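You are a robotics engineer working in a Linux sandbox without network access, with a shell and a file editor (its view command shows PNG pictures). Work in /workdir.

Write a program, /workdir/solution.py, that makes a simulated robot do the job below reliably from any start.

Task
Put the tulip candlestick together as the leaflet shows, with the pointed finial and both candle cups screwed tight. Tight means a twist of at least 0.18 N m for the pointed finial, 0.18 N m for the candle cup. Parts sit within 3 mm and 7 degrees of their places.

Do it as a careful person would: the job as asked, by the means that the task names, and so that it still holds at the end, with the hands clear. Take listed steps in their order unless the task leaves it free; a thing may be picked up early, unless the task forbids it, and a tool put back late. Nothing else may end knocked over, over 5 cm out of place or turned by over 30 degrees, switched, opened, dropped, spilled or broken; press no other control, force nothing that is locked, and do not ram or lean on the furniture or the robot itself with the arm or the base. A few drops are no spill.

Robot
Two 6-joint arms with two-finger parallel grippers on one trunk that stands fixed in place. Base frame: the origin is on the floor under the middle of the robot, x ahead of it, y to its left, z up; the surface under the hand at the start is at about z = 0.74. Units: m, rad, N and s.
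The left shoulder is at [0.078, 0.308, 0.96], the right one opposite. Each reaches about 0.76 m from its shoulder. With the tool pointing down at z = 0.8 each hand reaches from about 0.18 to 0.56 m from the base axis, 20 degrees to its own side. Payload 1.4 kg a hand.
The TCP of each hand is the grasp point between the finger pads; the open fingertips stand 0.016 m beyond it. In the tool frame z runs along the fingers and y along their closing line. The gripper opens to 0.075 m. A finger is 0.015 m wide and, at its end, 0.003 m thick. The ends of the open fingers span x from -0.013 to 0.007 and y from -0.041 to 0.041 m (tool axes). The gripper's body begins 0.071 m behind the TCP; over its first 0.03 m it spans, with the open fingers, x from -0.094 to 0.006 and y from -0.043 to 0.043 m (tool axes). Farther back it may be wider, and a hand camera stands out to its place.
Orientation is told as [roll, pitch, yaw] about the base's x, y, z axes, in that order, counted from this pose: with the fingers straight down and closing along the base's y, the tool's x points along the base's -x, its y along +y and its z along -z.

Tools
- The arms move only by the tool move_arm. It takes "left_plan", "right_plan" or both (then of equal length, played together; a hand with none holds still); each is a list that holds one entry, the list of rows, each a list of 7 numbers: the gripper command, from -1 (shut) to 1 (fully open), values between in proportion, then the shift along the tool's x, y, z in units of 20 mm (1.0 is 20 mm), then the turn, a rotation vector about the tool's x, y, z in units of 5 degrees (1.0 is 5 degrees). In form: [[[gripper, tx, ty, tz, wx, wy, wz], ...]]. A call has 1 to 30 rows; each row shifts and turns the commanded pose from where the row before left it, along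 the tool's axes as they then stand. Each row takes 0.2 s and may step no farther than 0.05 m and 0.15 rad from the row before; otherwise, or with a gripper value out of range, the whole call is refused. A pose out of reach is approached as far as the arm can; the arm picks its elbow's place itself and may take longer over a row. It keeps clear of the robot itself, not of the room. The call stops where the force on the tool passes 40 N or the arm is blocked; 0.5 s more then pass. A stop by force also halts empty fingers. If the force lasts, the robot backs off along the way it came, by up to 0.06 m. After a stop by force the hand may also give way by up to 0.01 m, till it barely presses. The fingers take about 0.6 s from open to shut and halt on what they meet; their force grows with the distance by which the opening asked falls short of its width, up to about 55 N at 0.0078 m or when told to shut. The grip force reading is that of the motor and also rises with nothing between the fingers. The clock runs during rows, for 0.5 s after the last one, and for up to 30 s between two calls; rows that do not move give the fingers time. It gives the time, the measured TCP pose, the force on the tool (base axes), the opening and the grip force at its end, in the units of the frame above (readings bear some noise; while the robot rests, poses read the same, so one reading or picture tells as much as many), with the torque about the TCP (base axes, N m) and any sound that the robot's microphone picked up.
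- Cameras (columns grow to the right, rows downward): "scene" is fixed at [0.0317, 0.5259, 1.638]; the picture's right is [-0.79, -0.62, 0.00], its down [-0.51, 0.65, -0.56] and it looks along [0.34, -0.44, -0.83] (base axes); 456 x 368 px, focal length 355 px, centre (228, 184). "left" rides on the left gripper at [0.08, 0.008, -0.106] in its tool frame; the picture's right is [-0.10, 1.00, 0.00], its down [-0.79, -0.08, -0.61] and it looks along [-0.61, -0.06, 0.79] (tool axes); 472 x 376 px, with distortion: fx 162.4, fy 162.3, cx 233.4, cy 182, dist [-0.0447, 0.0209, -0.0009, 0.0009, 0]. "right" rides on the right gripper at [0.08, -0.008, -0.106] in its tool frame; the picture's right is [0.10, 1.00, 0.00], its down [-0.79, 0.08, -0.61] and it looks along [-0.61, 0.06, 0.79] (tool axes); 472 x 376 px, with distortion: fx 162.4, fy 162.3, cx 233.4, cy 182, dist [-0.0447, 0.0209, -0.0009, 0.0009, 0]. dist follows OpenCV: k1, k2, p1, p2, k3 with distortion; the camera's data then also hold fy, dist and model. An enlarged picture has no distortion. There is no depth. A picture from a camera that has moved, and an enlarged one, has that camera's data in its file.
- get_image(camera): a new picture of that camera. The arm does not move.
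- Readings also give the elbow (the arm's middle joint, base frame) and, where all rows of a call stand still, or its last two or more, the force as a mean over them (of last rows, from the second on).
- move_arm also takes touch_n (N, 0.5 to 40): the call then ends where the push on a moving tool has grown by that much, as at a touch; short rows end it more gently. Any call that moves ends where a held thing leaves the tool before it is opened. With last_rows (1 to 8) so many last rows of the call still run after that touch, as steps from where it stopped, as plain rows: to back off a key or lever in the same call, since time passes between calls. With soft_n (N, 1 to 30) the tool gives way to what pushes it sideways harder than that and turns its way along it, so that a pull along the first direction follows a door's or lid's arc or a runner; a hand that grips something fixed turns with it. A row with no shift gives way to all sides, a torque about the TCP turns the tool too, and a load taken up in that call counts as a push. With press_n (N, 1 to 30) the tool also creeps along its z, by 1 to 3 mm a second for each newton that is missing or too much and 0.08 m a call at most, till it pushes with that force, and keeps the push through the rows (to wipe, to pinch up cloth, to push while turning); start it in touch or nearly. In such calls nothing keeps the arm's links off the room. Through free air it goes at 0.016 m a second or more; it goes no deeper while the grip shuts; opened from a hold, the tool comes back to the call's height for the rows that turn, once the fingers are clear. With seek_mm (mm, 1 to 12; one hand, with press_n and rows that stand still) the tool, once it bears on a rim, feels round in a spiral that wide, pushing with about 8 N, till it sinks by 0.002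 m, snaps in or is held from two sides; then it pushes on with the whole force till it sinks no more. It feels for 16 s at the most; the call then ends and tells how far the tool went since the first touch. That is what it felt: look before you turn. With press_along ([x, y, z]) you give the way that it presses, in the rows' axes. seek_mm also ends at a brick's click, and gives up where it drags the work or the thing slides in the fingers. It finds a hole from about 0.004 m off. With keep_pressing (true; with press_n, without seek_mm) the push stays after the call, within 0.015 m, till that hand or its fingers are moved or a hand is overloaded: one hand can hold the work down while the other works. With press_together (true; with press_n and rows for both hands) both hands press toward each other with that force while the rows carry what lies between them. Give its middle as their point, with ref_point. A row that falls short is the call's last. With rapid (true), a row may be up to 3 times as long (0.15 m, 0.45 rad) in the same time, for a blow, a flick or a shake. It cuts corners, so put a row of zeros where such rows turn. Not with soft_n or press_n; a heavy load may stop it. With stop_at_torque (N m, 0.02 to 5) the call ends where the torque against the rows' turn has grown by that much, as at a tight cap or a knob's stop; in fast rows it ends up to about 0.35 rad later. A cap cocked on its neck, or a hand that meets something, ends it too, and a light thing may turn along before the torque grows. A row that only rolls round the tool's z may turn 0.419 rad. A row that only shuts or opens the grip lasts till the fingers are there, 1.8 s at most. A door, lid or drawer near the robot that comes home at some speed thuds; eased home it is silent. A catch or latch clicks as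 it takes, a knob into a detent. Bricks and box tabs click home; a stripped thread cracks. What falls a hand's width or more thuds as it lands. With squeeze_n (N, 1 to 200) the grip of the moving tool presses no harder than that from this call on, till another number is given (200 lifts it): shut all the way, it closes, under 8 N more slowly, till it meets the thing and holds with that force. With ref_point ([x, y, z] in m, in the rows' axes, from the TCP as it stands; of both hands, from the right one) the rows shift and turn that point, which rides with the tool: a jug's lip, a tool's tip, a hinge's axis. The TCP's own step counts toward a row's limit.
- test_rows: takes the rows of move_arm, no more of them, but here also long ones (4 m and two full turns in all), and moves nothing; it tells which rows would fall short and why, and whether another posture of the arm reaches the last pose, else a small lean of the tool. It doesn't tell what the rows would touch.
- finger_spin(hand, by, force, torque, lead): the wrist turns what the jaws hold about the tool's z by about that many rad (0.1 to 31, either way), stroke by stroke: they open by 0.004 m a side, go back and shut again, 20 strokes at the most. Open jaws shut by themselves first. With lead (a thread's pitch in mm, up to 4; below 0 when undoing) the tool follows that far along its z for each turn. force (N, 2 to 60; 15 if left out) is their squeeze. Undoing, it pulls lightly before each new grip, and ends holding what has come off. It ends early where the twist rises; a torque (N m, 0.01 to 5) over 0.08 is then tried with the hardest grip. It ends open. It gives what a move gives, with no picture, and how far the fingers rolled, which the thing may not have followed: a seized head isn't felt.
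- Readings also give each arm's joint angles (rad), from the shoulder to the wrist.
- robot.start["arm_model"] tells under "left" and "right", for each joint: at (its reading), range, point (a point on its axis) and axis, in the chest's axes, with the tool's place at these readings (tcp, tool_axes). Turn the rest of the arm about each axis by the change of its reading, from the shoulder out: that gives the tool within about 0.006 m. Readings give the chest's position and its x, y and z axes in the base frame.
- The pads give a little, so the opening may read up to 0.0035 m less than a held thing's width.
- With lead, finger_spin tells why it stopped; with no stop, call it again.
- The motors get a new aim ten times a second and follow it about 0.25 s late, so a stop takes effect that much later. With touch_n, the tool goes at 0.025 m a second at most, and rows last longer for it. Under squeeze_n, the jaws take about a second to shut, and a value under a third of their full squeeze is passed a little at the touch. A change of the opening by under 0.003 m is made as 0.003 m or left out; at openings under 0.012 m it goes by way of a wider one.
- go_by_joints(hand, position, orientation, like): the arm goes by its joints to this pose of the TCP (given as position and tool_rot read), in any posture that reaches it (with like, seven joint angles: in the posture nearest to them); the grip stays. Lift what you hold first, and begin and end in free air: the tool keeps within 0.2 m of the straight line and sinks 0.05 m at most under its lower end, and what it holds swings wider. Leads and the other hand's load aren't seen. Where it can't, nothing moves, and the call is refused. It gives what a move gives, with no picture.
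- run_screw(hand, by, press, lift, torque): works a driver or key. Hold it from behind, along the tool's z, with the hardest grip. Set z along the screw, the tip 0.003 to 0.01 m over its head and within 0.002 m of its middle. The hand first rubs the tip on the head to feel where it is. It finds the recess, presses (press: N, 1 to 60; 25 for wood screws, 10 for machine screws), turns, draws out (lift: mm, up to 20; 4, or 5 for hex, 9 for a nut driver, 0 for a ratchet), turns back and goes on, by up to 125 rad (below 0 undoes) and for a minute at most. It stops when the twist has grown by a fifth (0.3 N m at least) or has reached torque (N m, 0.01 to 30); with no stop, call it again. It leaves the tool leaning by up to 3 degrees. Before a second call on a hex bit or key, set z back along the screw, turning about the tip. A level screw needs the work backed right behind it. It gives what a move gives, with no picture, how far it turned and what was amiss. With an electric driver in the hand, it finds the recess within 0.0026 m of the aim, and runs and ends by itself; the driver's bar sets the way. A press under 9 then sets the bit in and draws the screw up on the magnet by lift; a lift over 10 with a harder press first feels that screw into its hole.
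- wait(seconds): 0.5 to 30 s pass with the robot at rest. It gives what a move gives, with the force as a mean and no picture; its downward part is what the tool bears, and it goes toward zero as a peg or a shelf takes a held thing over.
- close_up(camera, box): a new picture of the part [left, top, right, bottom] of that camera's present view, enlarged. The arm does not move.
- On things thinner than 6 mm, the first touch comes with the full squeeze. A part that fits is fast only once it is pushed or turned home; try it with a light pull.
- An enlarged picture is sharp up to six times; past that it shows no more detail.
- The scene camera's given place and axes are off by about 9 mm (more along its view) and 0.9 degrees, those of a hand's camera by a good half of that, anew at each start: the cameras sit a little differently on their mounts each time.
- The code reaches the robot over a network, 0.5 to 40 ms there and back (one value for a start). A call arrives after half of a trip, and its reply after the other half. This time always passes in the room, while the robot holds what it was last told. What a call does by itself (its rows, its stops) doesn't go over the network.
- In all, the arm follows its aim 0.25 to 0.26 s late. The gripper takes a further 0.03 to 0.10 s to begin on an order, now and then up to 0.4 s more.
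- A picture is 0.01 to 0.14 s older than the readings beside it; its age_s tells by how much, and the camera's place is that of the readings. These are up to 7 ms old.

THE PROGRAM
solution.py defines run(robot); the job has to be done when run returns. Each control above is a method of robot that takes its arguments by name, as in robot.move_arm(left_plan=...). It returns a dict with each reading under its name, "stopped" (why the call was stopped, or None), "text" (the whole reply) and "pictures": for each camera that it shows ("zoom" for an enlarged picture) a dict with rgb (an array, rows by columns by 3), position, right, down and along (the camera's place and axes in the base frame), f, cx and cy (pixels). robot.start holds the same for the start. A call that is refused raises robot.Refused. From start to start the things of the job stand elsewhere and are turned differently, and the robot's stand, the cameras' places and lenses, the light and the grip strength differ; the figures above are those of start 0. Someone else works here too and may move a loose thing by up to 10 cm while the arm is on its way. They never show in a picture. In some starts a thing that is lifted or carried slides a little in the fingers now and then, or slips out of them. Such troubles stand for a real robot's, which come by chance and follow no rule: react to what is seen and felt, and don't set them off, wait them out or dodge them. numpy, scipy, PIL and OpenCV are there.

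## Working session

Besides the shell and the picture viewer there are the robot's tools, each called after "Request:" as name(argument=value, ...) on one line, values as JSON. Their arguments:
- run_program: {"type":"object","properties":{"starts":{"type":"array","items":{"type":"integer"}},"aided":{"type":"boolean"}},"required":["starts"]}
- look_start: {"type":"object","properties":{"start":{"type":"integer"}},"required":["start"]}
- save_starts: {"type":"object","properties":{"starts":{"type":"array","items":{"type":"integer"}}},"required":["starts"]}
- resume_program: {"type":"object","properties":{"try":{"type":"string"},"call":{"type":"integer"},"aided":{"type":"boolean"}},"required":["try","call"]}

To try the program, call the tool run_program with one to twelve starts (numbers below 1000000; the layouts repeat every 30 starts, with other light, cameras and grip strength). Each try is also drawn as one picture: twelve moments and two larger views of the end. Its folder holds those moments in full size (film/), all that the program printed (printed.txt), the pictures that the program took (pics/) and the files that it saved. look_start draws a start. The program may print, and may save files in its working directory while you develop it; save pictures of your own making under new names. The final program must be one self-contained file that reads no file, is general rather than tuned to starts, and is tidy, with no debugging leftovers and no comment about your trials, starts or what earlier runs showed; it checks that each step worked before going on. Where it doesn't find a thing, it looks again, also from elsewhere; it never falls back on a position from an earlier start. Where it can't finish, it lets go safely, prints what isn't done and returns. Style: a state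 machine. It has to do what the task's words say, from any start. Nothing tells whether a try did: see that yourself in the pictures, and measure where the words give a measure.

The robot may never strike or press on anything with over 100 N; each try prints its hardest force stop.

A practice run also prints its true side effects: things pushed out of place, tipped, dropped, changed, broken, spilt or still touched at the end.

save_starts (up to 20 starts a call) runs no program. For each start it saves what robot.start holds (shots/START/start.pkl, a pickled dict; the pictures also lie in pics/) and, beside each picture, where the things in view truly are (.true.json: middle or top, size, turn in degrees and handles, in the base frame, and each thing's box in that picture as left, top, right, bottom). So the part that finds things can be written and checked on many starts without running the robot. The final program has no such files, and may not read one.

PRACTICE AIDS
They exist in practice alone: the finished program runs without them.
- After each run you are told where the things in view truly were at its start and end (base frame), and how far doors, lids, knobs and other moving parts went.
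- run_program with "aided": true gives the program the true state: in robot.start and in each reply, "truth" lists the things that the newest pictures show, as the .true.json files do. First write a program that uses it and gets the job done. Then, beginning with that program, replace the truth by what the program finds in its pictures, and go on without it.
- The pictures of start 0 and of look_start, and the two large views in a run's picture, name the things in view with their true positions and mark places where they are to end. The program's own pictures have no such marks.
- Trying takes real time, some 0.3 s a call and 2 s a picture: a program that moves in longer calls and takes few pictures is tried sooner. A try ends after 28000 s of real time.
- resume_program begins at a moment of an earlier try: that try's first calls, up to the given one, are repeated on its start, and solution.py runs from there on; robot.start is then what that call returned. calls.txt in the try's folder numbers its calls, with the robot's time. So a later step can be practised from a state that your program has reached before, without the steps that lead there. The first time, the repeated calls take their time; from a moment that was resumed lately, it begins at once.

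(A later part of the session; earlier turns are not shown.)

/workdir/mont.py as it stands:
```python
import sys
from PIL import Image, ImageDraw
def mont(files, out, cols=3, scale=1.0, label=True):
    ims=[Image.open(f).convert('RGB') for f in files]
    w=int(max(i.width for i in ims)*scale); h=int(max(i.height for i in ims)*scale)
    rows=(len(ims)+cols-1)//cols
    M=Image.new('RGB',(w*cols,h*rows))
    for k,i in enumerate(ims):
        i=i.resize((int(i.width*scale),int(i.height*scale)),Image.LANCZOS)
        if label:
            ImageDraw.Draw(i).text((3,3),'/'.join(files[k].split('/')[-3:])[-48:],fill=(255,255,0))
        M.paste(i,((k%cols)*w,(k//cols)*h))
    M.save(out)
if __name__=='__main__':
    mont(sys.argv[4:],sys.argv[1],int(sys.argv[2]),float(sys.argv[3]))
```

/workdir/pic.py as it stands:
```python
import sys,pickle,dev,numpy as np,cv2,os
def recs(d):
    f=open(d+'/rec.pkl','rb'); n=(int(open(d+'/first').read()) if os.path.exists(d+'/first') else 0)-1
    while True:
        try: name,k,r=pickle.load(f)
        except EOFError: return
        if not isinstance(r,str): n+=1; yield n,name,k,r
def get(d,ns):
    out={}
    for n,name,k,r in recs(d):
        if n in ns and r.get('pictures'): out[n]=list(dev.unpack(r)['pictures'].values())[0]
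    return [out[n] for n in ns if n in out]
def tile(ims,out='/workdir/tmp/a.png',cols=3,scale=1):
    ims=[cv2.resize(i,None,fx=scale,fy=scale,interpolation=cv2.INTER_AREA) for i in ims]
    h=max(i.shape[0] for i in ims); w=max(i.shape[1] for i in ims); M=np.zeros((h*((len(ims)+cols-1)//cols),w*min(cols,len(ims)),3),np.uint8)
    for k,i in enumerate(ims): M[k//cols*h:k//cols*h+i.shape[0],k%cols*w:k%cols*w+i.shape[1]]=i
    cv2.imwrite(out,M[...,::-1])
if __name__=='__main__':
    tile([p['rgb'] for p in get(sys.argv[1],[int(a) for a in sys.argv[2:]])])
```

```bash
cd /workdir; python3 - <<'E'
from pic import *
np.set_printoptions(precision=2)
for d,lo,h in (('runs/020_start8',105,'left'),('runs/020_start17',598,'right')):
  for n,name,k,r in recs(d):
    if n>=lo and name=='move_arm':
        rows=np.array(list(k.values())[0][0])
        print(n,r['t'],r[h+'_position'],r[h+'_tool_rot'],r[h+'_finger_gap'],r[h+'_grasp_force'],r[h+'_wrist_force'],r[h+'_joint angles'],len(rows),rows[:,1:].sum(0),r['stopped'])
print(r['text'][:400])
E
grep -A12 "== move_foot" runs/020_start17/log.txt | cut -c1-150; ls runs/020_start17/ov | tail -12
```

```text
105 73.5 [0.57, 0.0396, 0.81] [-0.007, -0.464, -0.424] 0.0157 51.8 [0.8, -0.5, 2.2] [0.473, 1.096, 0.0, 0.859, 0.723, 1.587, 0.044] 1 [0. 0. 0. 0. 0. 0.] None
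106 75.2 [0.5543, 0.0466, 0.8129] [-0.007, -0.37, -0.415] 0.0154 51.2 [-5.2, 3.0, -13.0] [0.473, 1.126, 0.0, 0.766, 0.88, 1.585, 0.054] 4 [-1.1  -0.01 -2.25  0.   -0.    0.  ] None
107 76.8 [0.5545, 0.046, 0.8136] [-0.009, -0.372, -0.419] 0.0154 52.0 [-0.6, 0.5, -11.9] [0.475, 1.124, 0.0, 0.768, 0.878, 1.583, 0.052] 5 [-1.28 -0.02 -0.68  0.03 -1.11  0.06] None
108 78.4 [0.5555, 0.0463, 0.8147] [-0.007, -0.382, -0.424] 0.0154 51.9 [1.9, -0.5, -15.4] [0.473, 1.11, 0.0, 0.794, 0.855, 1.581, 0.045] 5 [-1.3   0.01 -0.65 -0.02 -1.09  0.02] None
109 80.4 [0.5558, 0.0475, 0.812] [-0.004, -0.391, -0.424] 0.0157 51.5 [-1.7, 1.4, -3.2] [0.471, 1.096, 0.0, 0.833, 0.822, 1.587, 0.045] 5 [-1.28 -0.03 -0.59 -0.01 -0.97 -0.04] stopped in row 5 (left hand): the arm was blocked; the commanded pose is now the measured one
599 572.5 [0.2987, -0.3582, 0.779] [0.019, -0.166, -0.297] 0.057 0.1 [-0.5, -0.8, 0.5] [-0.255, 0.253, 0.0, 2.426, 0.297, 1.559, 0.04] 3 [-0.11 -0.   -0.01  0.01 -0.1  -0.02] None
600 574.9 [0.3004, -0.3583, 0.7798] [0.023, -0.171, -0.295] 0.0297 20.9 [0.4, 0.0, 1.3] [-0.255, 0.251, 0.0, 2.423, 0.295, 1.555, 0.04] 1 [0. 0. 0. 0. 0. 0.] stopped in row 1 (right hand): the held thing left the tool; the commanded pose is now the measured one
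t: 574.9
left_position: [0.3267, 0.081, 0.8922]
left_tool_rot: [-0.033, -0.236, -0.57]
left_wrist_force: [0.0, -0.1, -0.3]
left_mean force: [0.13, -0.03, -0.69]
left_moment: [0.0, 0.0, -0.02]
left_finger_gap: 0.0745
left_grasp_force: 0.1
left_joint angles: [0.67, 0.274, 0.0, 1.854, 0.778, 1.56, 0.099]
left_elbow: [0.1321, 0.243, 1.2142]
right_position: [0.3004, -0.3583, 0.7798]
right_tool_rot: [0.
[79 48s] == move_foot ball real 94
[81 52s] spot [355.   0. 740.]
[84 55s]   exam foot [490.7   7.8 740. ] sup 0.63 score 0.68 n 820 err[3.8 6.9 0.3] yaw-0.8
[90 62s]    creep True 0.9 0.9 0.1 | 3.9 -1.2 0.8 | 2.4 -1.5 3.2 | 0.9 -0.5 2.0 | -0.5 0.9 -0.4
[92 62s]   exam foot [489.3   7.7 740.3] sup 0.66 score 0.71 n 883 err[2.4 6.7 0.7] yaw-0.8
[94 64s]    creep True -2.1 1.9 -2.4 | -1.0 0.0 -3.3
[96 64s]   exam foot [488.4   6.4 740.5] sup 0.63 score 0.68 n 846 err[1.4 5.4 0.9] yaw-0.8
[99 68s]    settle l [ 1.  -1.6  0.3] 0.2
[100 69s] took foot gap 15.7 miss [-1.3 -0.2  0.6] pitch 30 load [1.4 0.4 3.4]
[105 76s]    settle l [-5.4  1.9 -1.9] 1.0
[108 82s]    settle l [-0.7  1.2  1.1] 0.4
[111 86s] == measure_foot ball real 155
[115 88s] sight left err[1.9 3.6 0.7] q [ 48.  -4. 119.  36.  90.   4.]
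0529_meas.jpg
0535_meas.jpg
0538_exam_dish.jpg
0545_exam_dish.jpg
0550_exam_dish.jpg
0558_meas.jpg
0569_meas.jpg
0577_meas.jpg
0583_meas.jpg
0586_exam_cup.jpg
0593_exam_cup.jpg
0598_exam_cup.jpg
```

```bash
cd /workdir; python3 - <<'E'
from pic import *
np.set_printoptions(precision=2)
for d,lo,hi,h in (('runs/020_start17',481,495,'left'),):
  for n,name,k,r in recs(d):
    if hi>=n>=lo and name=='move_arm' and h+'_plan' in k:
        rows=np.array(list(k.values())[0][0])
        print(n,r['t'],r[h+'_position'],r[h+'_tool_rot'],r[h+'_finger_gap'],r[h+'_moment'],r[h+'_wrist_force'],r[h+'_joint angles'],len(rows),rows[0,1:],rows[:,1:].sum(0))
E
python3 mont.py tmp/a.png 1 0.6 runs/020_start17/ov/0569_meas.jpg runs/020_start17/ov/0583_meas.jpg
```

```text
481 473.1 [0.3449, -0.005, 0.8799] [0.038, -0.019, -2.484] 0.029 [0.02, 0.04, 0.39] [1.8, -3.5, 0.7] [0.918, 0.567, 0.0, 1.492, 1.044, 1.552, -1.566] 26 [ 0.03  0.02  0.03 -0.    0.    1.57] [ 0.56  0.05  0.06  0.08  0.02 40.8 ]
482 474.1 [0.3456, -0.0056, 0.8798] [0.038, -0.014, -2.51] 0.049 [-0.02, -0.02, 0.01] [1.1, -1.8, 0.2] [0.918, 0.567, 0.0, 1.492, 1.044, 1.555, -1.59] 1 [0. 0. 0. 0. 0. 0.] [0. 0. 0. 0. 0. 0.]
483 475.4 [0.3431, -0.0059, 0.8853] [0.039, -0.033, -2.016] 0.049 [-0.02, 0.01, 0.03] [-0.5, 0.9, 0.8] [0.913, 0.628, 0.0, 1.37, 1.094, 1.559, -1.101] 4 [-0.02 -0.    0.01  0.   -0.   -1.5 ] [-0.07 -0.01  0.03 -0.    0.   -6.  ]
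484 476.5 [0.3436, -0.0049, 0.8799] [0.021, -0.016, -2.005] 0.049 [0.0, 0.0, -0.01] [-0.8, 2.9, -1.5] [0.913, 0.654, 0.0, 1.349, 1.11, 1.567, -1.091] 3 [-0.05 -0.07  0.28  0.17  0.23 -0.07] [ 0.04 -0.02  0.29  0.2   0.16 -0.02]
485 477.8 [0.3442, -0.0051, 0.8802] [0.022, -0.016, -2.005] 0.0287 [-0.05, -0.05, -0.01] [-1.9, 1.0, 0.0] [0.913, 0.656, 0.0, 1.346, 1.112, 1.567, -1.093] 1 [0. 0. 0. 0. 0. 0.] [0. 0. 0. 0. 0. 0.]
486 478.5 [0.3437, -0.0059, 0.8803] [0.021, -0.016, -2.046] 0.0287 [0.04, 0.08, 0.48] [1.0, -2.0, 2.7] [0.916, 0.653, 0.0, 1.351, 1.112, 1.566, -1.127] 1 [ 0.01  0.   -0.01  0.   -0.    1.2 ] [ 0.01  0.   -0.01  0.   -0.    1.2 ]
487 479.9 [0.3436, -0.0056, 0.8803] [0.021, -0.015, -2.042] 0.0486 [0.04, -0.01, -0.01] [0.1, -0.3, -0.2] [0.916, 0.653, 0.0, 1.351, 1.112, 1.566, -1.126] 1 [0. 0. 0. 0. 0. 0.] [0. 0. 0. 0. 0. 0.]
488 480.8 [0.3436, -0.0014, 0.8977] [-0.002, -0.005, -2.189] 0.0486 [-0.01, -0.04, 0.02] [-0.5, 0.7, -0.5] [0.915, 0.627, 0.0, 1.326, 1.189, 1.566, -1.274] 2 [ 0.01  0.01 -0.76  0.   -0.    0.9 ] [ 0.01  0.01 -1.52  0.   -0.    1.8 ]
493 487.0 [0.5168, 0.3888, 0.8215] [-0.028, -0.252, 0.281] 0.0745 [0.01, 0.02, -0.04] [2.7, 1.1, 0.5] [-0.202, 0.796, 0.0, 1.337, 0.757, 1.564, 0.077] 25 [-0.   -0.   -0.28 -0.   -0.    0.01] [ 12.18  16.45   4.75  -2.73  -1.3  -28.36]
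```

View /workdir/tmp/a.png

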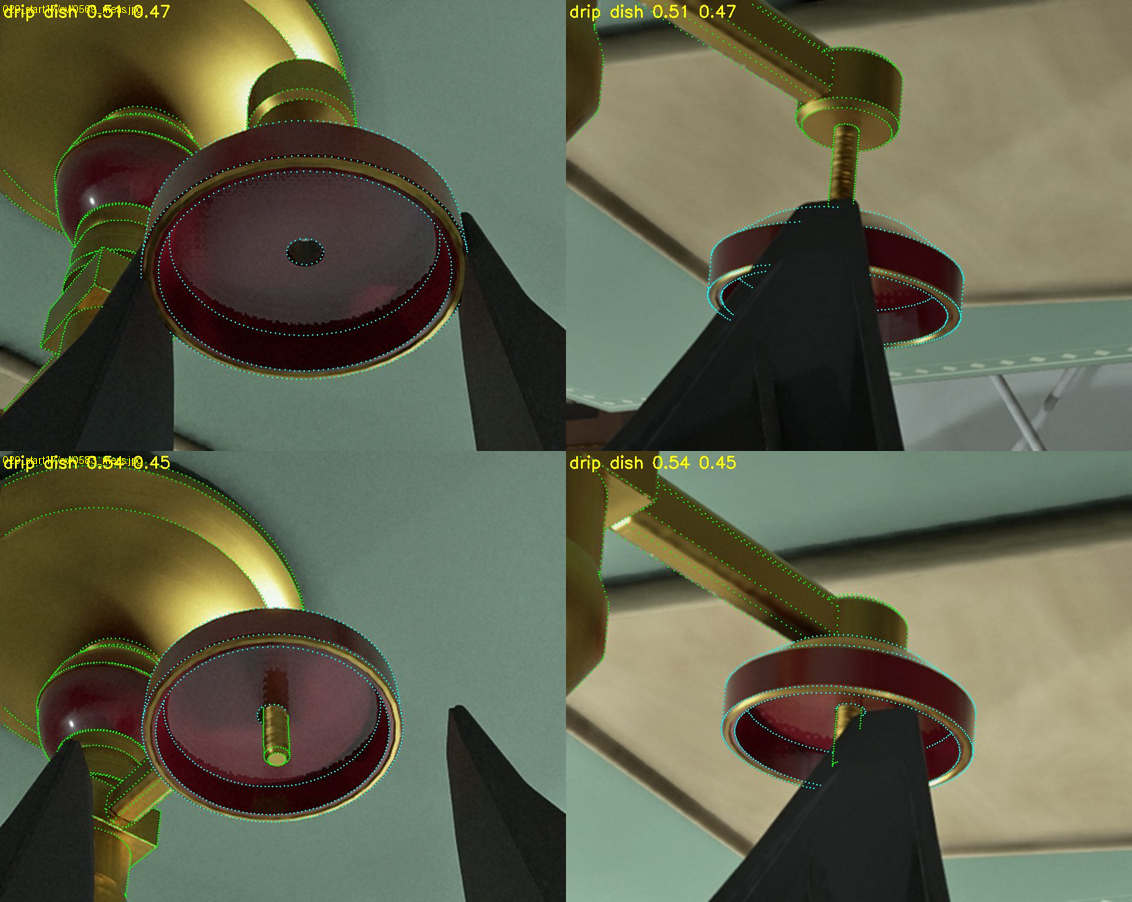

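```bash
cd /workdir; ls; wc -l src/*.py; cat build.sh; cat src/a_head.py src/b_parts.py
```

```text
__pycache__
build.sh
calib.py
dev.py
dv.py
exp.py
fcal.py
footcal.py
gcal.py
grid.py
hooks.py
kin.py
lib.py
main.py
models.py
mont.py
pic.py
pics
runs
shots
sol_dev.py
solution.py
src
start0
t1.py
t2.py
t3.py
t4.py
t5.py
t6.py
tmp
truth.py
vis.py
  278 src/a_head.py
   88 src/b_parts.py
  221 src/c_vision.py
  264 src/d_arm.py
  102 src/e_find.py
  422 src/f_job.py
 1375 total
#!/bin/bash
cd /workdir; python3 - <<'P'
import glob
open('main.py','w').write('\n\n\n'.join(open(f).read().strip('\n') for f in sorted(glob.glob('src/*.py')))+'\n')
P
python3 -c "import main" 
"""Puts the tulip candlestick together.

One hand carries a part while the other watches from the side. Parts are found and aligned by fitting
the edges of their shapes to the hand cameras' pictures. `Job` is the state machine.
"""
import itertools
from dataclasses import dataclass

import cv2
import numpy as np
from scipy.optimize import least_squares
from scipy.spatial import ConvexHull, cKDTree

MM = 0.001
DEG = np.pi / 180
UP = np.array([0.0, 0.0, 1.0])
TABLE = 0.74
TRAY = TABLE + 6 * MM
CLOTH = np.array([108.0, 130.0, 115.0])
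WIDE_OPEN = 75 * MM


class Setback(Exception):
    """A step did not go as planned."""


# ---------------------------------------------------------------- geometry

def unit(v):
    v = np.asarray(v, float)
    return v / np.maximum(np.linalg.norm(v, axis=-1, keepdims=True), 1e-12)


def turn(vector):
    return cv2.Rodrigues(np.array(vector, float))[0]


def turn_of(axes):
    skew = (axes - axes.T)[[2, 0, 1], [1, 2, 0]] / 2
    return skew if np.trace(axes) > 2.999 else cv2.Rodrigues(np.array(axes))[0].ravel()


def pose(position=(0, 0, 0), axes=np.eye(3)):
    T = np.eye(4)
    T[:3, :3], T[:3, 3] = axes, position
    return T


def upright(position, yaw=0.0):
    return pose(position, turn(yaw * UP))


def squared(axes):
    u, _, v = np.linalg.svd(np.array(axes, float).T)
    return u @ v


def inv(T):
    return pose(-T[:3, :3].T @ T[:3, 3], T[:3, :3].T)


def apply(T, points):
    return np.asarray(points, float) @ T[:3, :3].T + T[:3, 3]


def moved(T, step, centre):
    """T shifted by step[:3] and turned by step[3:] about `centre`, both in base axes."""
    return pose(centre + step[:3], turn(step[3:])) @ pose(-centre) @ T


def blend(A, B, share):
    return pose(A[:3, 3] + share * (B[:3, 3] - A[:3, 3]), turn(share * turn_of(B[:3, :3] @ A[:3, :3].T)) @ A[:3, :3])


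def apart(A, B):
    """Distance and angle between two poses."""
    return np.linalg.norm(A[:3, 3] - B[:3, 3]), np.linalg.norm(turn_of(A[:3, :3] @ B[:3, :3].T))


def heading(v):
    return np.arctan2(v[1], v[0])


def towards(yaw):
    return np.array([np.cos(yaw), np.sin(yaw), 0.0])


def wrap(angle, period=2 * np.pi):
    return (angle + period / 2) % period - period / 2


def tilt_of(T):
    return np.arccos(np.clip(T[2, 2], -1, 1))


def hand_axes(yaw, pitch=0.0):
    """Tool axes with the fingers pointing down, leaning by `pitch` towards `yaw`."""
    return turn(yaw * UP) @ turn([0, -pitch, 0]) @ np.diag([-1.0, 1.0, -1.0])


def thinned(points, spacing):
    return points[np.sort(np.unique(np.round(points / spacing), axis=0, return_index=True)[1])]


# ---------------------------------------------------------------- shapes
# A solid has corners, a skin of points all over it, and edges.
# An edge row holds: point, tangent, the normals of its two faces, whether it is a crease, its spacing.

class Lathe:
    """A turned solid. The profile (r, z in mm) runs out along the bottom, up the outside and back in."""

    def __init__(self, profile, lines=(), spacing=1.0):
        self.a = np.array(profile, float) * MM
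        self.b = np.roll(self.a, -1, axis=0)
        along = unit(self.b - self.a)
        self.n = np.stack([along[:, 1], -along[:, 0]], 1)
        self.spacing = spacing * MM
        rows = []
        for j, (r, z) in enumerate(self.a):
            if r > 0:
                count = int(max(12, 2 * np.pi * r / self.spacing))
                angle = np.arange(count) * 2 * np.pi / count
                out = np.stack([np.cos(angle), np.sin(angle), 0 * angle], 1)
                crease = self.n[j - 1] @ self.n[j] < 0.8 or j in lines
                faces = [n[0] * out + n[1] * UP for n in (self.n[j - 1], self.n[j])]
                rows.append(np.hstack([r * out + z * UP, np.cross(UP, out), *faces,
                                       np.tile([crease, self.spacing], (count, 1))]))
        self.edges = np.vstack(rows)
        self.corners = self.edges[::4, :3]
        rz = np.linspace(self.a, self.b, 12).reshape(-1, 2)
        self.skin = thinned(np.vstack([rz[:, :1] * towards(a) + rz[:, 1:] * UP for a in np.arange(48) * np.pi / 24]), 6 * MM)

    def flanks(self, eye):
        """Edge rows along the lines where the curved sides turn away from the eye."""
        far = max(np.hypot(*eye[:2]), 1e-6)
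        rows = [np.zeros((0, 14))]
        for a, b, n in zip(self.a, self.b, self.n):
            cosine = (n[0] * a[0] - n[1] * (eye[2] - a[1])) / (n[0] * far) if n[0] > 0.05 else 1
            if abs(cosine) >= 1:
                continue
            count = max(1, round(np.linalg.norm(b - a) / self.spacing))
            rz = a + (np.arange(count)[:, None] + 0.5) / count * (b - a)
            for angle in heading(eye) + np.arccos(cosine) * np.array([-1, 1]):
                out = towards(angle)
                normal = n[0] * out + n[1] * UP
                rest = np.concatenate([n[0] * UP - n[1] * out, normal, normal, [1, self.spacing]])
                rows.append(np.hstack([rz[:, :1] * out + rz[:, 1:] * UP, np.tile(rest, (count, 1))]))
        return np.vstack(rows)

    def hides(self, p, eye):
        d = eye - p
        (nr, nz), c = self.n.T, (self.n * self.a).sum(1)
        k0, k1 = c - nz * p[:, 2:], -nz * d[:, 2:]
        dd, pd, pp = [(u[:, :2] * v[:, :2]).sum(1)[:, None] for u, v in ((d, d), (p, d), (p, p))]
        A, B, C = nr ** 2 * dd - k1 ** 2, nr ** 2 * pd - k0 * k1, nr ** 2 * pp - k0 ** 2
        disc = np.where(nr == 0, 0, B ** 2 - A * C)
        A = np.where(np.abs(A) < 1e-15, 1e-15, A)
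        low, high = np.minimum(self.a, self.b) - 1e-6, np.maximum(self.a, self.b) + 1e-6
        hidden = np.zeros(len(p), bool)
        for sign in (-1, 1):
            t = (-B + sign * np.sqrt(np.abs(disc))) / A
            r, z = np.sqrt(np.abs(pp + 2 * pd * t + dd * t * t)), p[:, 2:] + t * d[:, 2:]
            hidden |= ((disc >= 0) & (t > 0) & (t < 1) & (r > low[:, 0]) & (r < high[:, 0])
                       & (z > low[:, 1]) & (z < high[:, 1])).any(1)
        return hidden


class Block:
    """A convex solid given by its corners (mm). `drawn` adds closed lines on faces as (normal, corners)."""

    def __init__(self, corners, drawn=(), spacing=1.0, creases=True):
        self.corners = np.array(corners, float) * MM
        hull = ConvexHull(self.corners)
        self.planes = np.unique(hull.equations.round(9), axis=0)
        shares = np.array([(i, j, 24 - i - j) for i in range(25) for j in range(25 - i)]) / 24
        self.skin = thinned(np.vstack([self.corners, *shares @ self.corners[hull.simplices]]), (5 + spacing) * MM)
        lines = []
        for i, face in enumerate(hull.simplices):
            for k, j in enumerate(hull.neighbors[i]):
                n1, n2 = hull.equations[i, :3], hull.equations[j, :3]
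                if j > i and n1 @ n2 < 0.9999:
                    lines.append((*self.corners[np.delete(face, k)], n1, n2, creases and n1 @ n2 < 0.9))
        for normal, loop in drawn:
            loop = np.array(loop, float) * MM
            lines += [(a, b, normal, normal, True) for a, b in zip(loop, np.roll(loop, -1, axis=0))]
        rows = []
        for a, b, n1, n2, crease in lines:
            count = max(1, round(np.linalg.norm(b - a) / (spacing * MM)))
            rest = np.concatenate([unit(b - a), n1, n2, [crease, spacing * MM]])
            rows.append(np.hstack([a + (np.arange(count)[:, None] + 0.5) / count * (b - a), np.tile(rest, (count, 1))]))
        self.edges = np.vstack(rows)

    def flanks(self, eye):
        return np.zeros((0, 14))

    def hides(self, p, eye):
        height = p @ self.planes[:, :3].T + self.planes[:, 3]
        rate = (eye - p) @ self.planes[:, :3].T
        t = -height / np.where(np.abs(rate) < 1e-12, 1e-12, rate)
        return np.where(rate < 0, t, 0).max(1).clip(0) < np.where(rate >= 0, t, 1).min(1).clip(None, 1)


class Shape(list):
    """Solids with their poses in one rigid frame."""

    @classmethod
    def of(cls, *solids):
        return cls((solid, np.eye(4)) for solid in solids)

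    def __add__(self, other):
        return Shape([*self, *other])

    def placed(self, T):
        return Shape((solid, T @ place) for solid, place in self)

    def at(self, x, y=0, z=0):
        return self.placed(pose(np.array([x, y, z]) * MM))

    def corners(self):
        return np.vstack([apply(place, solid.corners) for solid, place in self])

    def skin(self):
        return np.vstack([apply(place, solid.skin) for solid, place in self])

    def hides(self, points, eye):
        hidden = np.zeros(len(points), bool)
        for solid, place in self:
            back = inv(place)
            hidden[~hidden] = solid.hides(apply(back, points[~hidden]), apply(back, eye))
        return hidden

    def outline(self, eye):
        """The edges that face the eye, as rows of point, tangent, outward normal and spacing."""
        found = []
        for solid, place in self:
            local, fixed = apply(inv(place), eye), solid.edges
            one, two = [((local - fixed[:, :3]) * fixed[:, i:i + 3]).sum(1) > 0 for i in (6, 9)]
            rows = np.vstack([fixed[(one != two) | (one & (fixed[:, 12] > 0))], solid.flanks(local)])
            axes = place[:3, :3].T
            found.append(np.column_stack([apply(place, rows[:, :3]), rows[:, 3:6] @ axes,
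                                          unit(rows[:, 6:9] + rows[:, 9:12]) @ axes, rows[:, 13]]))
        return np.vstack(found)


def oblong(x, y, z):
    return [(i * x / 2, j * y / 2, z) for i, j in ((1, 1), (-1, 1), (-1, -1), (1, -1))]


def turned(*profile, **options):
    return Shape.of(Lathe(profile, **options))


def stud(bottom, top):
    return turned((0, bottom), (2.85, bottom), (2.85, top - 1), (2, top), (0, top), spacing=0.6)


def rod(x0, x1):
    section = [(i * y, 7 + j * z) for i in (-1, 1) for j in (-1, 1) for y, z in ((4.9, 3.2), (2.2, 5.9))]
    return Shape.of(Block([(x, y, z) for x in (x0, x1) for y, z in section], spacing=1.5))


def finger(side):
    tip = [(6.4, 0, 15), (-4.1, 0, 15), (6.4, 2.8, 15), (-4.1, 2.8, 15)]
    waist = [(5.6, -0.6, -6.5), (-22.6, 0, -6.5), (5.6, 6.8, -6.5), (-22.6, 5.4, -6.5)]
    root = [(7.7, 3, -56), (-72.9, 4.7, -56), (7.7, 24.2, -56), (-72.9, 12.3, -56)]
    return Shape.of(*[Block(np.array(corners) * [1, side, 1], spacing=spacing, creases=False)
                      for corners, spacing in ((tip + waist, 0.5), (waist + root, 1.5))])


FINGERS = finger(1), finger(-1)
PALM = Shape.of(Block(list(itertools.product((-94, 12), (-55, 55), (-66, -200))), spacing=10))
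CAMERA = Shape.of(Block(list(itertools.product((55, 105), (-32, 32), (-88, -135))), spacing=10))


def fingers(gap):
    return FINGERS[0].placed(pose([0, gap / 2, 0])) + FINGERS[1].placed(pose([0, -gap / 2, 0]))


# ---------------------------------------------------------------- the candlestick (sizes in mm)

@dataclass(eq=False)
class Kind:
    name: str
    shape: Shape
    colour: str
    side: str = 'left'      # the hand on whose side it lies
    width: float = 0        # between the fingers
    grip_z: float = 0       # height on the part at which the pads take it
    grip_depth: float = 8   # how far beyond the TCP that point lies
    squeeze: float = 20     # N
    pitches: tuple = (12, 20, 28, 35)
    clear: float = 0        # height over its seat from which it is clear of the candlestick
    entry: float = 0        # height over its seat at which the close fit begins
    thread: float = 0       # height over its seat that is left to screw down
    round: bool = True

    def __post_init__(self):
        corners = self.shape.corners()
        self.height = corners[:, 2].max()
        self.radius = np.hypot(*corners[:, :2].T).max()
        self.middle = self.height / 2 * UP
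        self.size = np.linalg.norm(corners - self.middle, axis=1).max()
        self.standoff = self.height - self.grip_z * MM + 45 * MM
        skin = self.shape.skin()
        self.core = self.middle + 0.8 * (skin[::max(1, len(skin) // 50)] - self.middle)

    def box(self, T, spare=0.0):
        """Points round the part at pose T, with room to spare."""
        corners = self.shape.corners()
        return apply(T, list(itertools.product(*zip(corners.min(0) - spare, corners.max(0) + spare))))


STEM = turned((0, 1.3), (72, 1.3), (72, 7.3), (62, 12.1), (60.5, 12), (50, 18.2), (40, 21.8), (17.8, 24.3), (17.8, 25.3),
              (17.1, 27), (7.8, 27), (7.8, 94), (0, 94), lines=(4,), spacing=1.5) + stud(106.3, 120.7)
KEY = Shape.of(Block(oblong(12.7, 9.2, 94) + oblong(12.7, 9.2, 102.7) + oblong(10.2, 6.5, 106.3), spacing=0.5))
HUB = Shape.of(Block(oblong(33, 28, 0) + oblong(33, 28, 14), drawn=[(UP, oblong(14.4, 10.4, 14))]))
BOSS = turned((0, 0), (10.5, 0), (12, 1.5), (12, 12.5), (10.5, 14), (0, 14)) + stud(14, 36)
SPAN = 85

FOOT = Kind('foot', STEM, 'brass', width=15.8, grip_z=72, grip_depth=4, squeeze=200, pitches=(30, 36, 42))
BALL = Kind('ball', turned((10.3, 0), (15.9, 0), (20.4, 4.2), (23.3, 9.2), (24.9, 15.2), (25.8, 20.3), (26.4, 21),
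                           (25.8, 21.7), (24.9, 26.8), (23.3, 32.8), (20.4, 37.8), (15.9, 42), (10.3, 42), (8.5, 39.5),
                           (8.5, 2.5)),
            'red', width=51, grip_z=21, grip_depth=9, clear=93, entry=79)
COLLAR = Kind('collar', turned((10.3, 0), (15.5, 0), (16, 1.2), (16, 3.8), (14.6, 6), (15.3, 9), (16, 12), (15.3, 15),
                               (14.6, 18), (16, 19.8), (16, 24), (10.4, 24), (8.5, 21.5), (8.5, 2.5)),
              'brass', width=31, grip_z=15, clear=51, entry=37)
ARM = Kind('arm', HUB + rod(16.5, 74) + rod(-16.5, -74) + BOSS.at(SPAN) + BOSS.at(-SPAN),
           'brass', width=28, grip_z=9, grip_depth=9, squeeze=40, clear=27, entry=12.5, round=False)
FINIAL = Kind('finial', turned((3.3, 0), (13, 0), (13, 15), (15, 20), (15, 28), (9.9, 35.8), (2, 44), (0, 44), (0, 16),
                               (2.9, 16), (2.9, 1)),
              'brass', width=29, grip_z=24, grip_depth=6, clear=12.7, entry=12.7, thread=6)
DISH = Kind('drip dish', turned((3.4, 0), (19.5, 0), (29, 7.3), (29, 16), (26, 16), (25, 7.5), (3.4, 7.5)),
            'red', width=57, grip_z=12, grip_depth=9, clear=22, entry=22)
CUP = Kind('candle cup', turned((3.3, 0), (11.5, 0), (11.9, 14), (19, 14.9), (20.5, 16.3), (20.5, 18), (15.5, 18.5),
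                                (15.6, 32), (13.9, 40), (10.9, 40), (9.5, 38), (9.5, 21), (0, 21), (0, 18), (2.9, 18),
                                (2.9, 1)),
           'brass', 'right', width=30.6, grip_z=29, clear=14.5, entry=14.5, thread=6)
CANDLE = Kind('candle', turned((0, 0), (8.5, 0), (9, 1.3), (9, 58), (4, 64), (0, 64)),
              'white', 'right', width=17, grip_z=40, grip_depth=6, squeeze=12, clear=19, entry=19)
SHADE = Kind('shade', turned((17, 0), (20, 0), (19.8, 20.5), (20.7, 21.4), (26.2, 33), (29.5, 41.3), (30, 49),
                             (27.8, 57.7), (25.4, 68), (24.7, 76.7), (26, 85.4), (29.3, 91.7), (27, 92), (22.3, 77),
                             (27, 50), (16.5, 22), (16.5, 1)),
             'red', 'right', width=57, grip_z=47, grip_depth=4, clear=72, entry=22)
PARTS = ARM, SHADE, BALL, DISH, CANDLE, CUP, FINIAL, COLLAR


@dataclass(eq=False)
class Step:
    kind: Kind
    x: float
    z: float

    @property
    def seat(self):
        return self.over(0)

    def over(self, height):
        """The part's pose in the foot's frame, `height` mm over its seat."""
        return pose(np.array([self.x, 0, self.z + height]) * MM)


STEPS = [Step(BALL, 0, 28), Step(COLLAR, 0, 70), Step(ARM, 0, 94), Step(FINIAL, 0, 108)] + [
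    Step(kind, x, z) for kind, z in ((DISH, 108), (CUP, 115.5), (CANDLE, 136.5), (SHADE, 133.5)) for x in (SPAN, -SPAN)]
```

```bash
cd /workdir; cat src/c_vision.py
```

```text
# ---------------------------------------------------------------- vision

class Picture:
    """A picture without distortion, with its colour gradients."""
    OPPONENT = np.array([[0.33, 0.34, 0.33], [1.0, -1.0, 0.0], [0.5, 0.5, -1.0]], np.float32)

    def __init__(self, data, balance=(1, 1, 1)):
        self.f, self.centre = data['f'], np.array([data['cx'], data['cy']]) - 0.5
        rgb, self.dist = np.asarray(data['rgb']), data.get('dist')
        if self.dist is not None:
            lens = np.array([[self.f, 0, self.centre[0]], [0, data['fy'], self.centre[1]], [0, 0, 1]])
            plain = lens.copy()
            plain[1, 1] = self.f
            rgb = cv2.undistort(rgb, lens, np.array(self.dist, float), None, plain)
        self.rgb = rgb.astype(np.float32) * np.array(balance, np.float32)
        self.size = np.array(rgb.shape[1::-1])
        colour = cv2.GaussianBlur(self.rgb @ self.OPPONENT.T, (0, 0), 0.9)
        self.gx = cv2.Sobel(colour, cv2.CV_32F, 1, 0, scale=0.125)
        self.gy = cv2.Sobel(colour, cv2.CV_32F, 0, 1, scale=0.125)
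        self.maps = self.masks = None

    def project(self, points):
        return points[..., :2] / np.maximum(points[..., 2:], 1e-3) * self.f + self.centre

    def distorted(self, uv):
        square = (((uv - self.centre) / self.f) ** 2).sum(-1, keepdims=True)
        return self.centre + 0.5 + (uv - self.centre) * (1 + self.dist[0] * square + self.dist[1] * square ** 2)

    def inside(self, uv, margin=3):
        return ((uv > margin) & (uv < self.size - 1 - margin)).all(-1)

    @staticmethod
    def sample(image, uv):
        uv = uv.astype(np.float32)
        return cv2.remap(image, uv[..., 0], uv[..., 1], cv2.INTER_LINEAR)

    def mask(self, colour):
        if self.masks is None:
            hue, sat, value = cv2.split(cv2.cvtColor(cv2.GaussianBlur(self.rgb, (0, 0), 0.8), cv2.COLOR_RGB2HSV))
            hue = (hue + 90) % 360 - 90
            thick, broad = [cv2.morphologyEx(self.rgb[..., 2], cv2.MORPH_OPEN, np.ones((n, n))) for n in (3, 15)]
            self.masks = {name: found.astype(np.float32) for name, found in dict(
                brass=(hue > 25) & (hue < 68) & (value > 25) & ((sat > 0.47) | (sat > 0.3) & (value > 200)) | (value > 215),
                red=(hue > -60) & (value > 20) & ((hue < 5) & (sat > 0.1) | (hue < 18) & (sat > 0.4)),
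                white=(sat < 0.17) * ((thick - broad) / 40).clip(0, 1),
                tray=(hue > 25) & (hue < 65) & (sat > 0.14) & (sat < 0.45) & (value > 35),
                green=(hue > 85) & (hue < 200) & (sat > 0.07) & (value > 35)).items()}
        return self.masks[colour]

    def edges_across(self, uv, normal, reach):
        """For each point the strongest edges along its normal: offsets in pixels and qualities from 0 to 1."""
        steps = np.arange(-reach - 1, reach + 2)
        where = uv[:, None] + steps[None, :, None] * normal[:, None]
        gx, gy = self.sample(self.gx, where), self.sample(self.gy, where)
        nx, ny = normal[:, None, None, 0], normal[:, None, None, 1]
        across, along = np.linalg.norm(gx * nx + gy * ny, axis=2), np.linalg.norm(gy * nx - gx * ny, axis=2)
        before, here, after = across[:, :-2], across[:, 1:-1], across[:, 2:]
        strength = np.where((here >= before) & (here > after), here - 2 * along[:, 1:-1], 0).clip(0)
        offset = steps[1:-1] + (0.5 * (after - before) / np.maximum(2 * here - before - after, 1e-6)).clip(-1, 1)
        best = np.argsort(-strength, axis=1)[:, :4]
        strength = np.take_along_axis(strength, best, 1)
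        return np.take_along_axis(offset, best, 1), strength ** 2 / (strength ** 2 + 9)

    def edge_maps(self):
        """At half size, for eight directions: how much more of an edge there is than round about."""
        if self.maps is None:
            maps = []
            for angle in np.arange(8) * np.pi / 8:
                c, s = np.float32(np.cos(angle)), np.float32(np.sin(angle))
                strength = (np.linalg.norm(self.gx * c + self.gy * s, axis=2)
                            - 1.5 * np.linalg.norm(self.gy * c - self.gx * s, axis=2)).clip(0)
                quality = cv2.GaussianBlur(cv2.dilate(strength ** 2 / (strength ** 2 + 16), np.ones((3, 3))), (0, 0), 1.2)
                maps.append((quality - 0.7 * cv2.blur(quality, (17, 17)))[::2, ::2])
            self.maps = np.array(maps)
        return self.maps


class Rigid:
    """Something whose pose a fit may change, with its uncertainty in mm and degrees."""

    def __init__(self, T, side=1e-3, up=1e-3, tilt=1e-3, yaw=1e-3):
        self.T = T
        self.loosen(side, up, tilt, yaw)

    def loosen(self, side=1e-3, up=1e-3, tilt=1e-3, yaw=1e-3):
        self.weight = 1 / np.array([side * MM, side * MM, up * MM, tilt * DEG, tilt * DEG, yaw * DEG]) ** 2
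        return self


class Body(Rigid):
    def __init__(self, shape, T, *spread):
        super().__init__(T, *spread)
        self.shape, self.support, self.count = shape, 0.0, 0

    def solids(self):
        return self.shape.placed(self.T)


class View(Rigid):
    """Pictures from one camera pose, widest first. `gripper` is the camera's own hand in its frame."""

    def __init__(self, T, pictures, gripper):
        super().__init__(T)
        self.pictures, self.gripper = pictures, gripper

    def pixels(self, picture, points):
        return picture.project(apply(inv(self.T), points))

    def rays(self, picture, uv):
        return unit(np.column_stack([(uv - picture.centre) / picture.f, np.ones(len(uv))]) @ self.T[:3, :3].T)

    def sight(self, solids, screens, pictures):
        """Per picture the visible edge points, their pixels and normals, and how far they move per metre."""
        eye, axes = self.T[:3, 3], self.T[:3, :3]
        rows = solids.outline(eye)
        local = (rows[:, :3] - eye) @ axes
        screens = solids + screens + self.gripper.placed(self.T)
        left = local[:, 2] > 0.02
        for picture in pictures[::-1]:
            uv = picture.project(local)
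            inside = left & picture.inside(uv)
            left &= ~inside
            stride = np.maximum(1, np.round(2.5 * local[:, 2] / (picture.f * rows[:, 9])))
            use = np.flatnonzero(inside & (np.arange(len(rows)) % stride == 0))
            probe = rows[use, :3] + 0.15 * MM * rows[use, 6:9] + 0.3 * MM * unit(eye - rows[use, :3])
            use = use[~screens.hides(probe, eye)]
            if len(use) > 2:
                plane = np.cross(local[use], rows[use, 3:6] @ axes)
                plane /= np.maximum(np.linalg.norm(plane[:, :2], axis=1, keepdims=True), 1e-12)
                yield picture, rows[use, :3], uv[use], plane[:, :2], plane * picture.f / local[use, 2:] @ axes.T

    def slide(self, solids, reach, screens=Shape()):
        """The sideways shift, up to `reach`, that lays the outline best on the picture, and its score."""
        for picture, points, uv, normal, _ in self.sight(solids, screens, self.pictures[-1:]):
            depth = apply(inv(self.T), points.mean(0))[2]
            n = int(min(60, reach * picture.f / depth / 2)) + 1
            maps = np.pad(picture.edge_maps(), ((0, 0), (n, n + 1), (n, n + 1)))
            bins = np.round(np.arctan2(normal[:, 1], normal[:, 0]) / np.pi * 8).astype(int) % 8
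            total = np.zeros((2 * n + 1, 2 * n + 1), np.float32)
            for b, (u, v) in zip(bins, np.round(uv / 2).astype(int)):
                total += maps[b, v:v + 2 * n + 1, u:u + 2 * n + 1]
            v, u = np.unravel_index(total.argmax(), total.shape)
            return self.T[:3, :2] @ (np.array([u, v]) - n) * 2 * depth / picture.f, total.max() / (len(uv) + 10)
        return np.zeros(3), 0.0

    def cover(self, picture, solids):
        image = np.zeros(picture.size[::-1], np.uint8)
        for solid, place in solids:
            uv = self.pixels(picture, apply(place, solid.corners)).clip(-5000, 5000)
            cv2.fillConvexPoly(image, cv2.convexHull(uv.round().astype(np.int32)), 1)
        return image

    def colour_match(self, solids, colour):
        """How much more the colour fills the shape than its surroundings, and the share of it in view."""
        picture = self.pictures[0]
        shape, free = self.cover(picture, solids), self.cover(picture, self.gripper.placed(self.T)) == 0
        inner = (shape > 0) & free
        outer = (cv2.dilate(shape, np.ones((13, 13))) > cv2.dilate(shape, np.ones((5, 5)))) & free
        if inner.sum() < 10 or outer.sum() < 10:
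            return 0.0, 0.0
        framed = picture.inside(self.pixels(picture, solids.corners()), 0).mean()
        mask = picture.mask(colour)
        return mask[inner].mean() - mask[outer].mean(), framed * inner.sum() / shape.sum()


FINE = (10, 9), (6, 9), (4, 9), (3, 9)
COARSE = (5, 1), (3, 1), *FINE


def fit(bodies, views, screens=Shape(), passes=COARSE):
    """Moves bodies and views, each within its uncertainty, until the edges agree with the pictures.

    A pass is the search range in pixels and the number of each view's pictures that it uses.
    """
    items = bodies + views
    weight = np.concatenate([item.weight for item in items])
    total = np.zeros(len(weight))
    for reach, levels in passes:
        centres = [body.T[:3, 3] for body in bodies] + [bodies[0].T[:3, 3]] * len(views)
        found = []
        for (b, body), (v, view) in itertools.product(enumerate(bodies), enumerate(views, len(bodies))):
            others = sum((other.solids() for other in bodies if other is not body), screens)
            for picture, points, uv, normal, pull in view.sight(body.solids(), others, view.pictures[:levels]):
                J = np.zeros((len(uv), len(weight)))
                for k, sign in ((b, 1), (v, -1)):
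                    J[:, 6 * k:6 * k + 6] = sign * np.hstack([pull, np.cross(points - centres[k], pull)])
                found.append((J, *picture.edges_across(uv, normal, reach), np.full(len(uv), b)))
        if not found:
            continue
        J, offset, quality, owner = [np.concatenate(column) for column in zip(*found)]
        step = np.zeros(len(weight))
        for width in np.geomspace(reach / 2, max(0.7, reach / 6), 8):
            miss = offset - (J @ step)[:, None]
            like = quality * np.exp(-0.5 * (miss / width) ** 2)
            like /= (like.sum(1, keepdims=True) + 0.3) * 8 * width ** 2
            step += np.linalg.solve((J.T * like.sum(1)) @ J + np.diag(weight),
                                    J.T @ (like * miss).sum(1) - weight * (total + step))
        total += step
        for item, change, centre in zip(items, step.reshape(-1, 6), centres):
            item.T = moved(item.T, change, centre)
        agreement = (quality * np.exp(-0.5 * (offset - (J @ step)[:, None]) ** 2)).max(1)
        for b, body in enumerate(bodies):
            body.count = (owner == b).sum()
            body.support = agreement[owner == b].sum() / (body.count + 5)
    return bodies[0]


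def best_fit(shape, starts, spread, view, reach, screens=Shape(), level=False):
    """The best of the fits that begin at the given poses, each first slid across the picture (`level`: at one height)."""
    results = []
    for T in starts:
        shift, score = view.slide(shape.placed(T), reach, screens)
        if level:
            ray = apply(T, shape.corners().mean(0)) + shift - view.T[:3, 3]
            shift = shift - ray * shift[2] / ray[2]
        results.append((score, pose(shift) @ T))
    results.sort(key=lambda result: -result[0])
    bodies = [fit([Body(shape, T, *spread)], [view], screens, FINE) for _, T in results[:3]]
    return max(bodies, key=lambda body: body.support)
```

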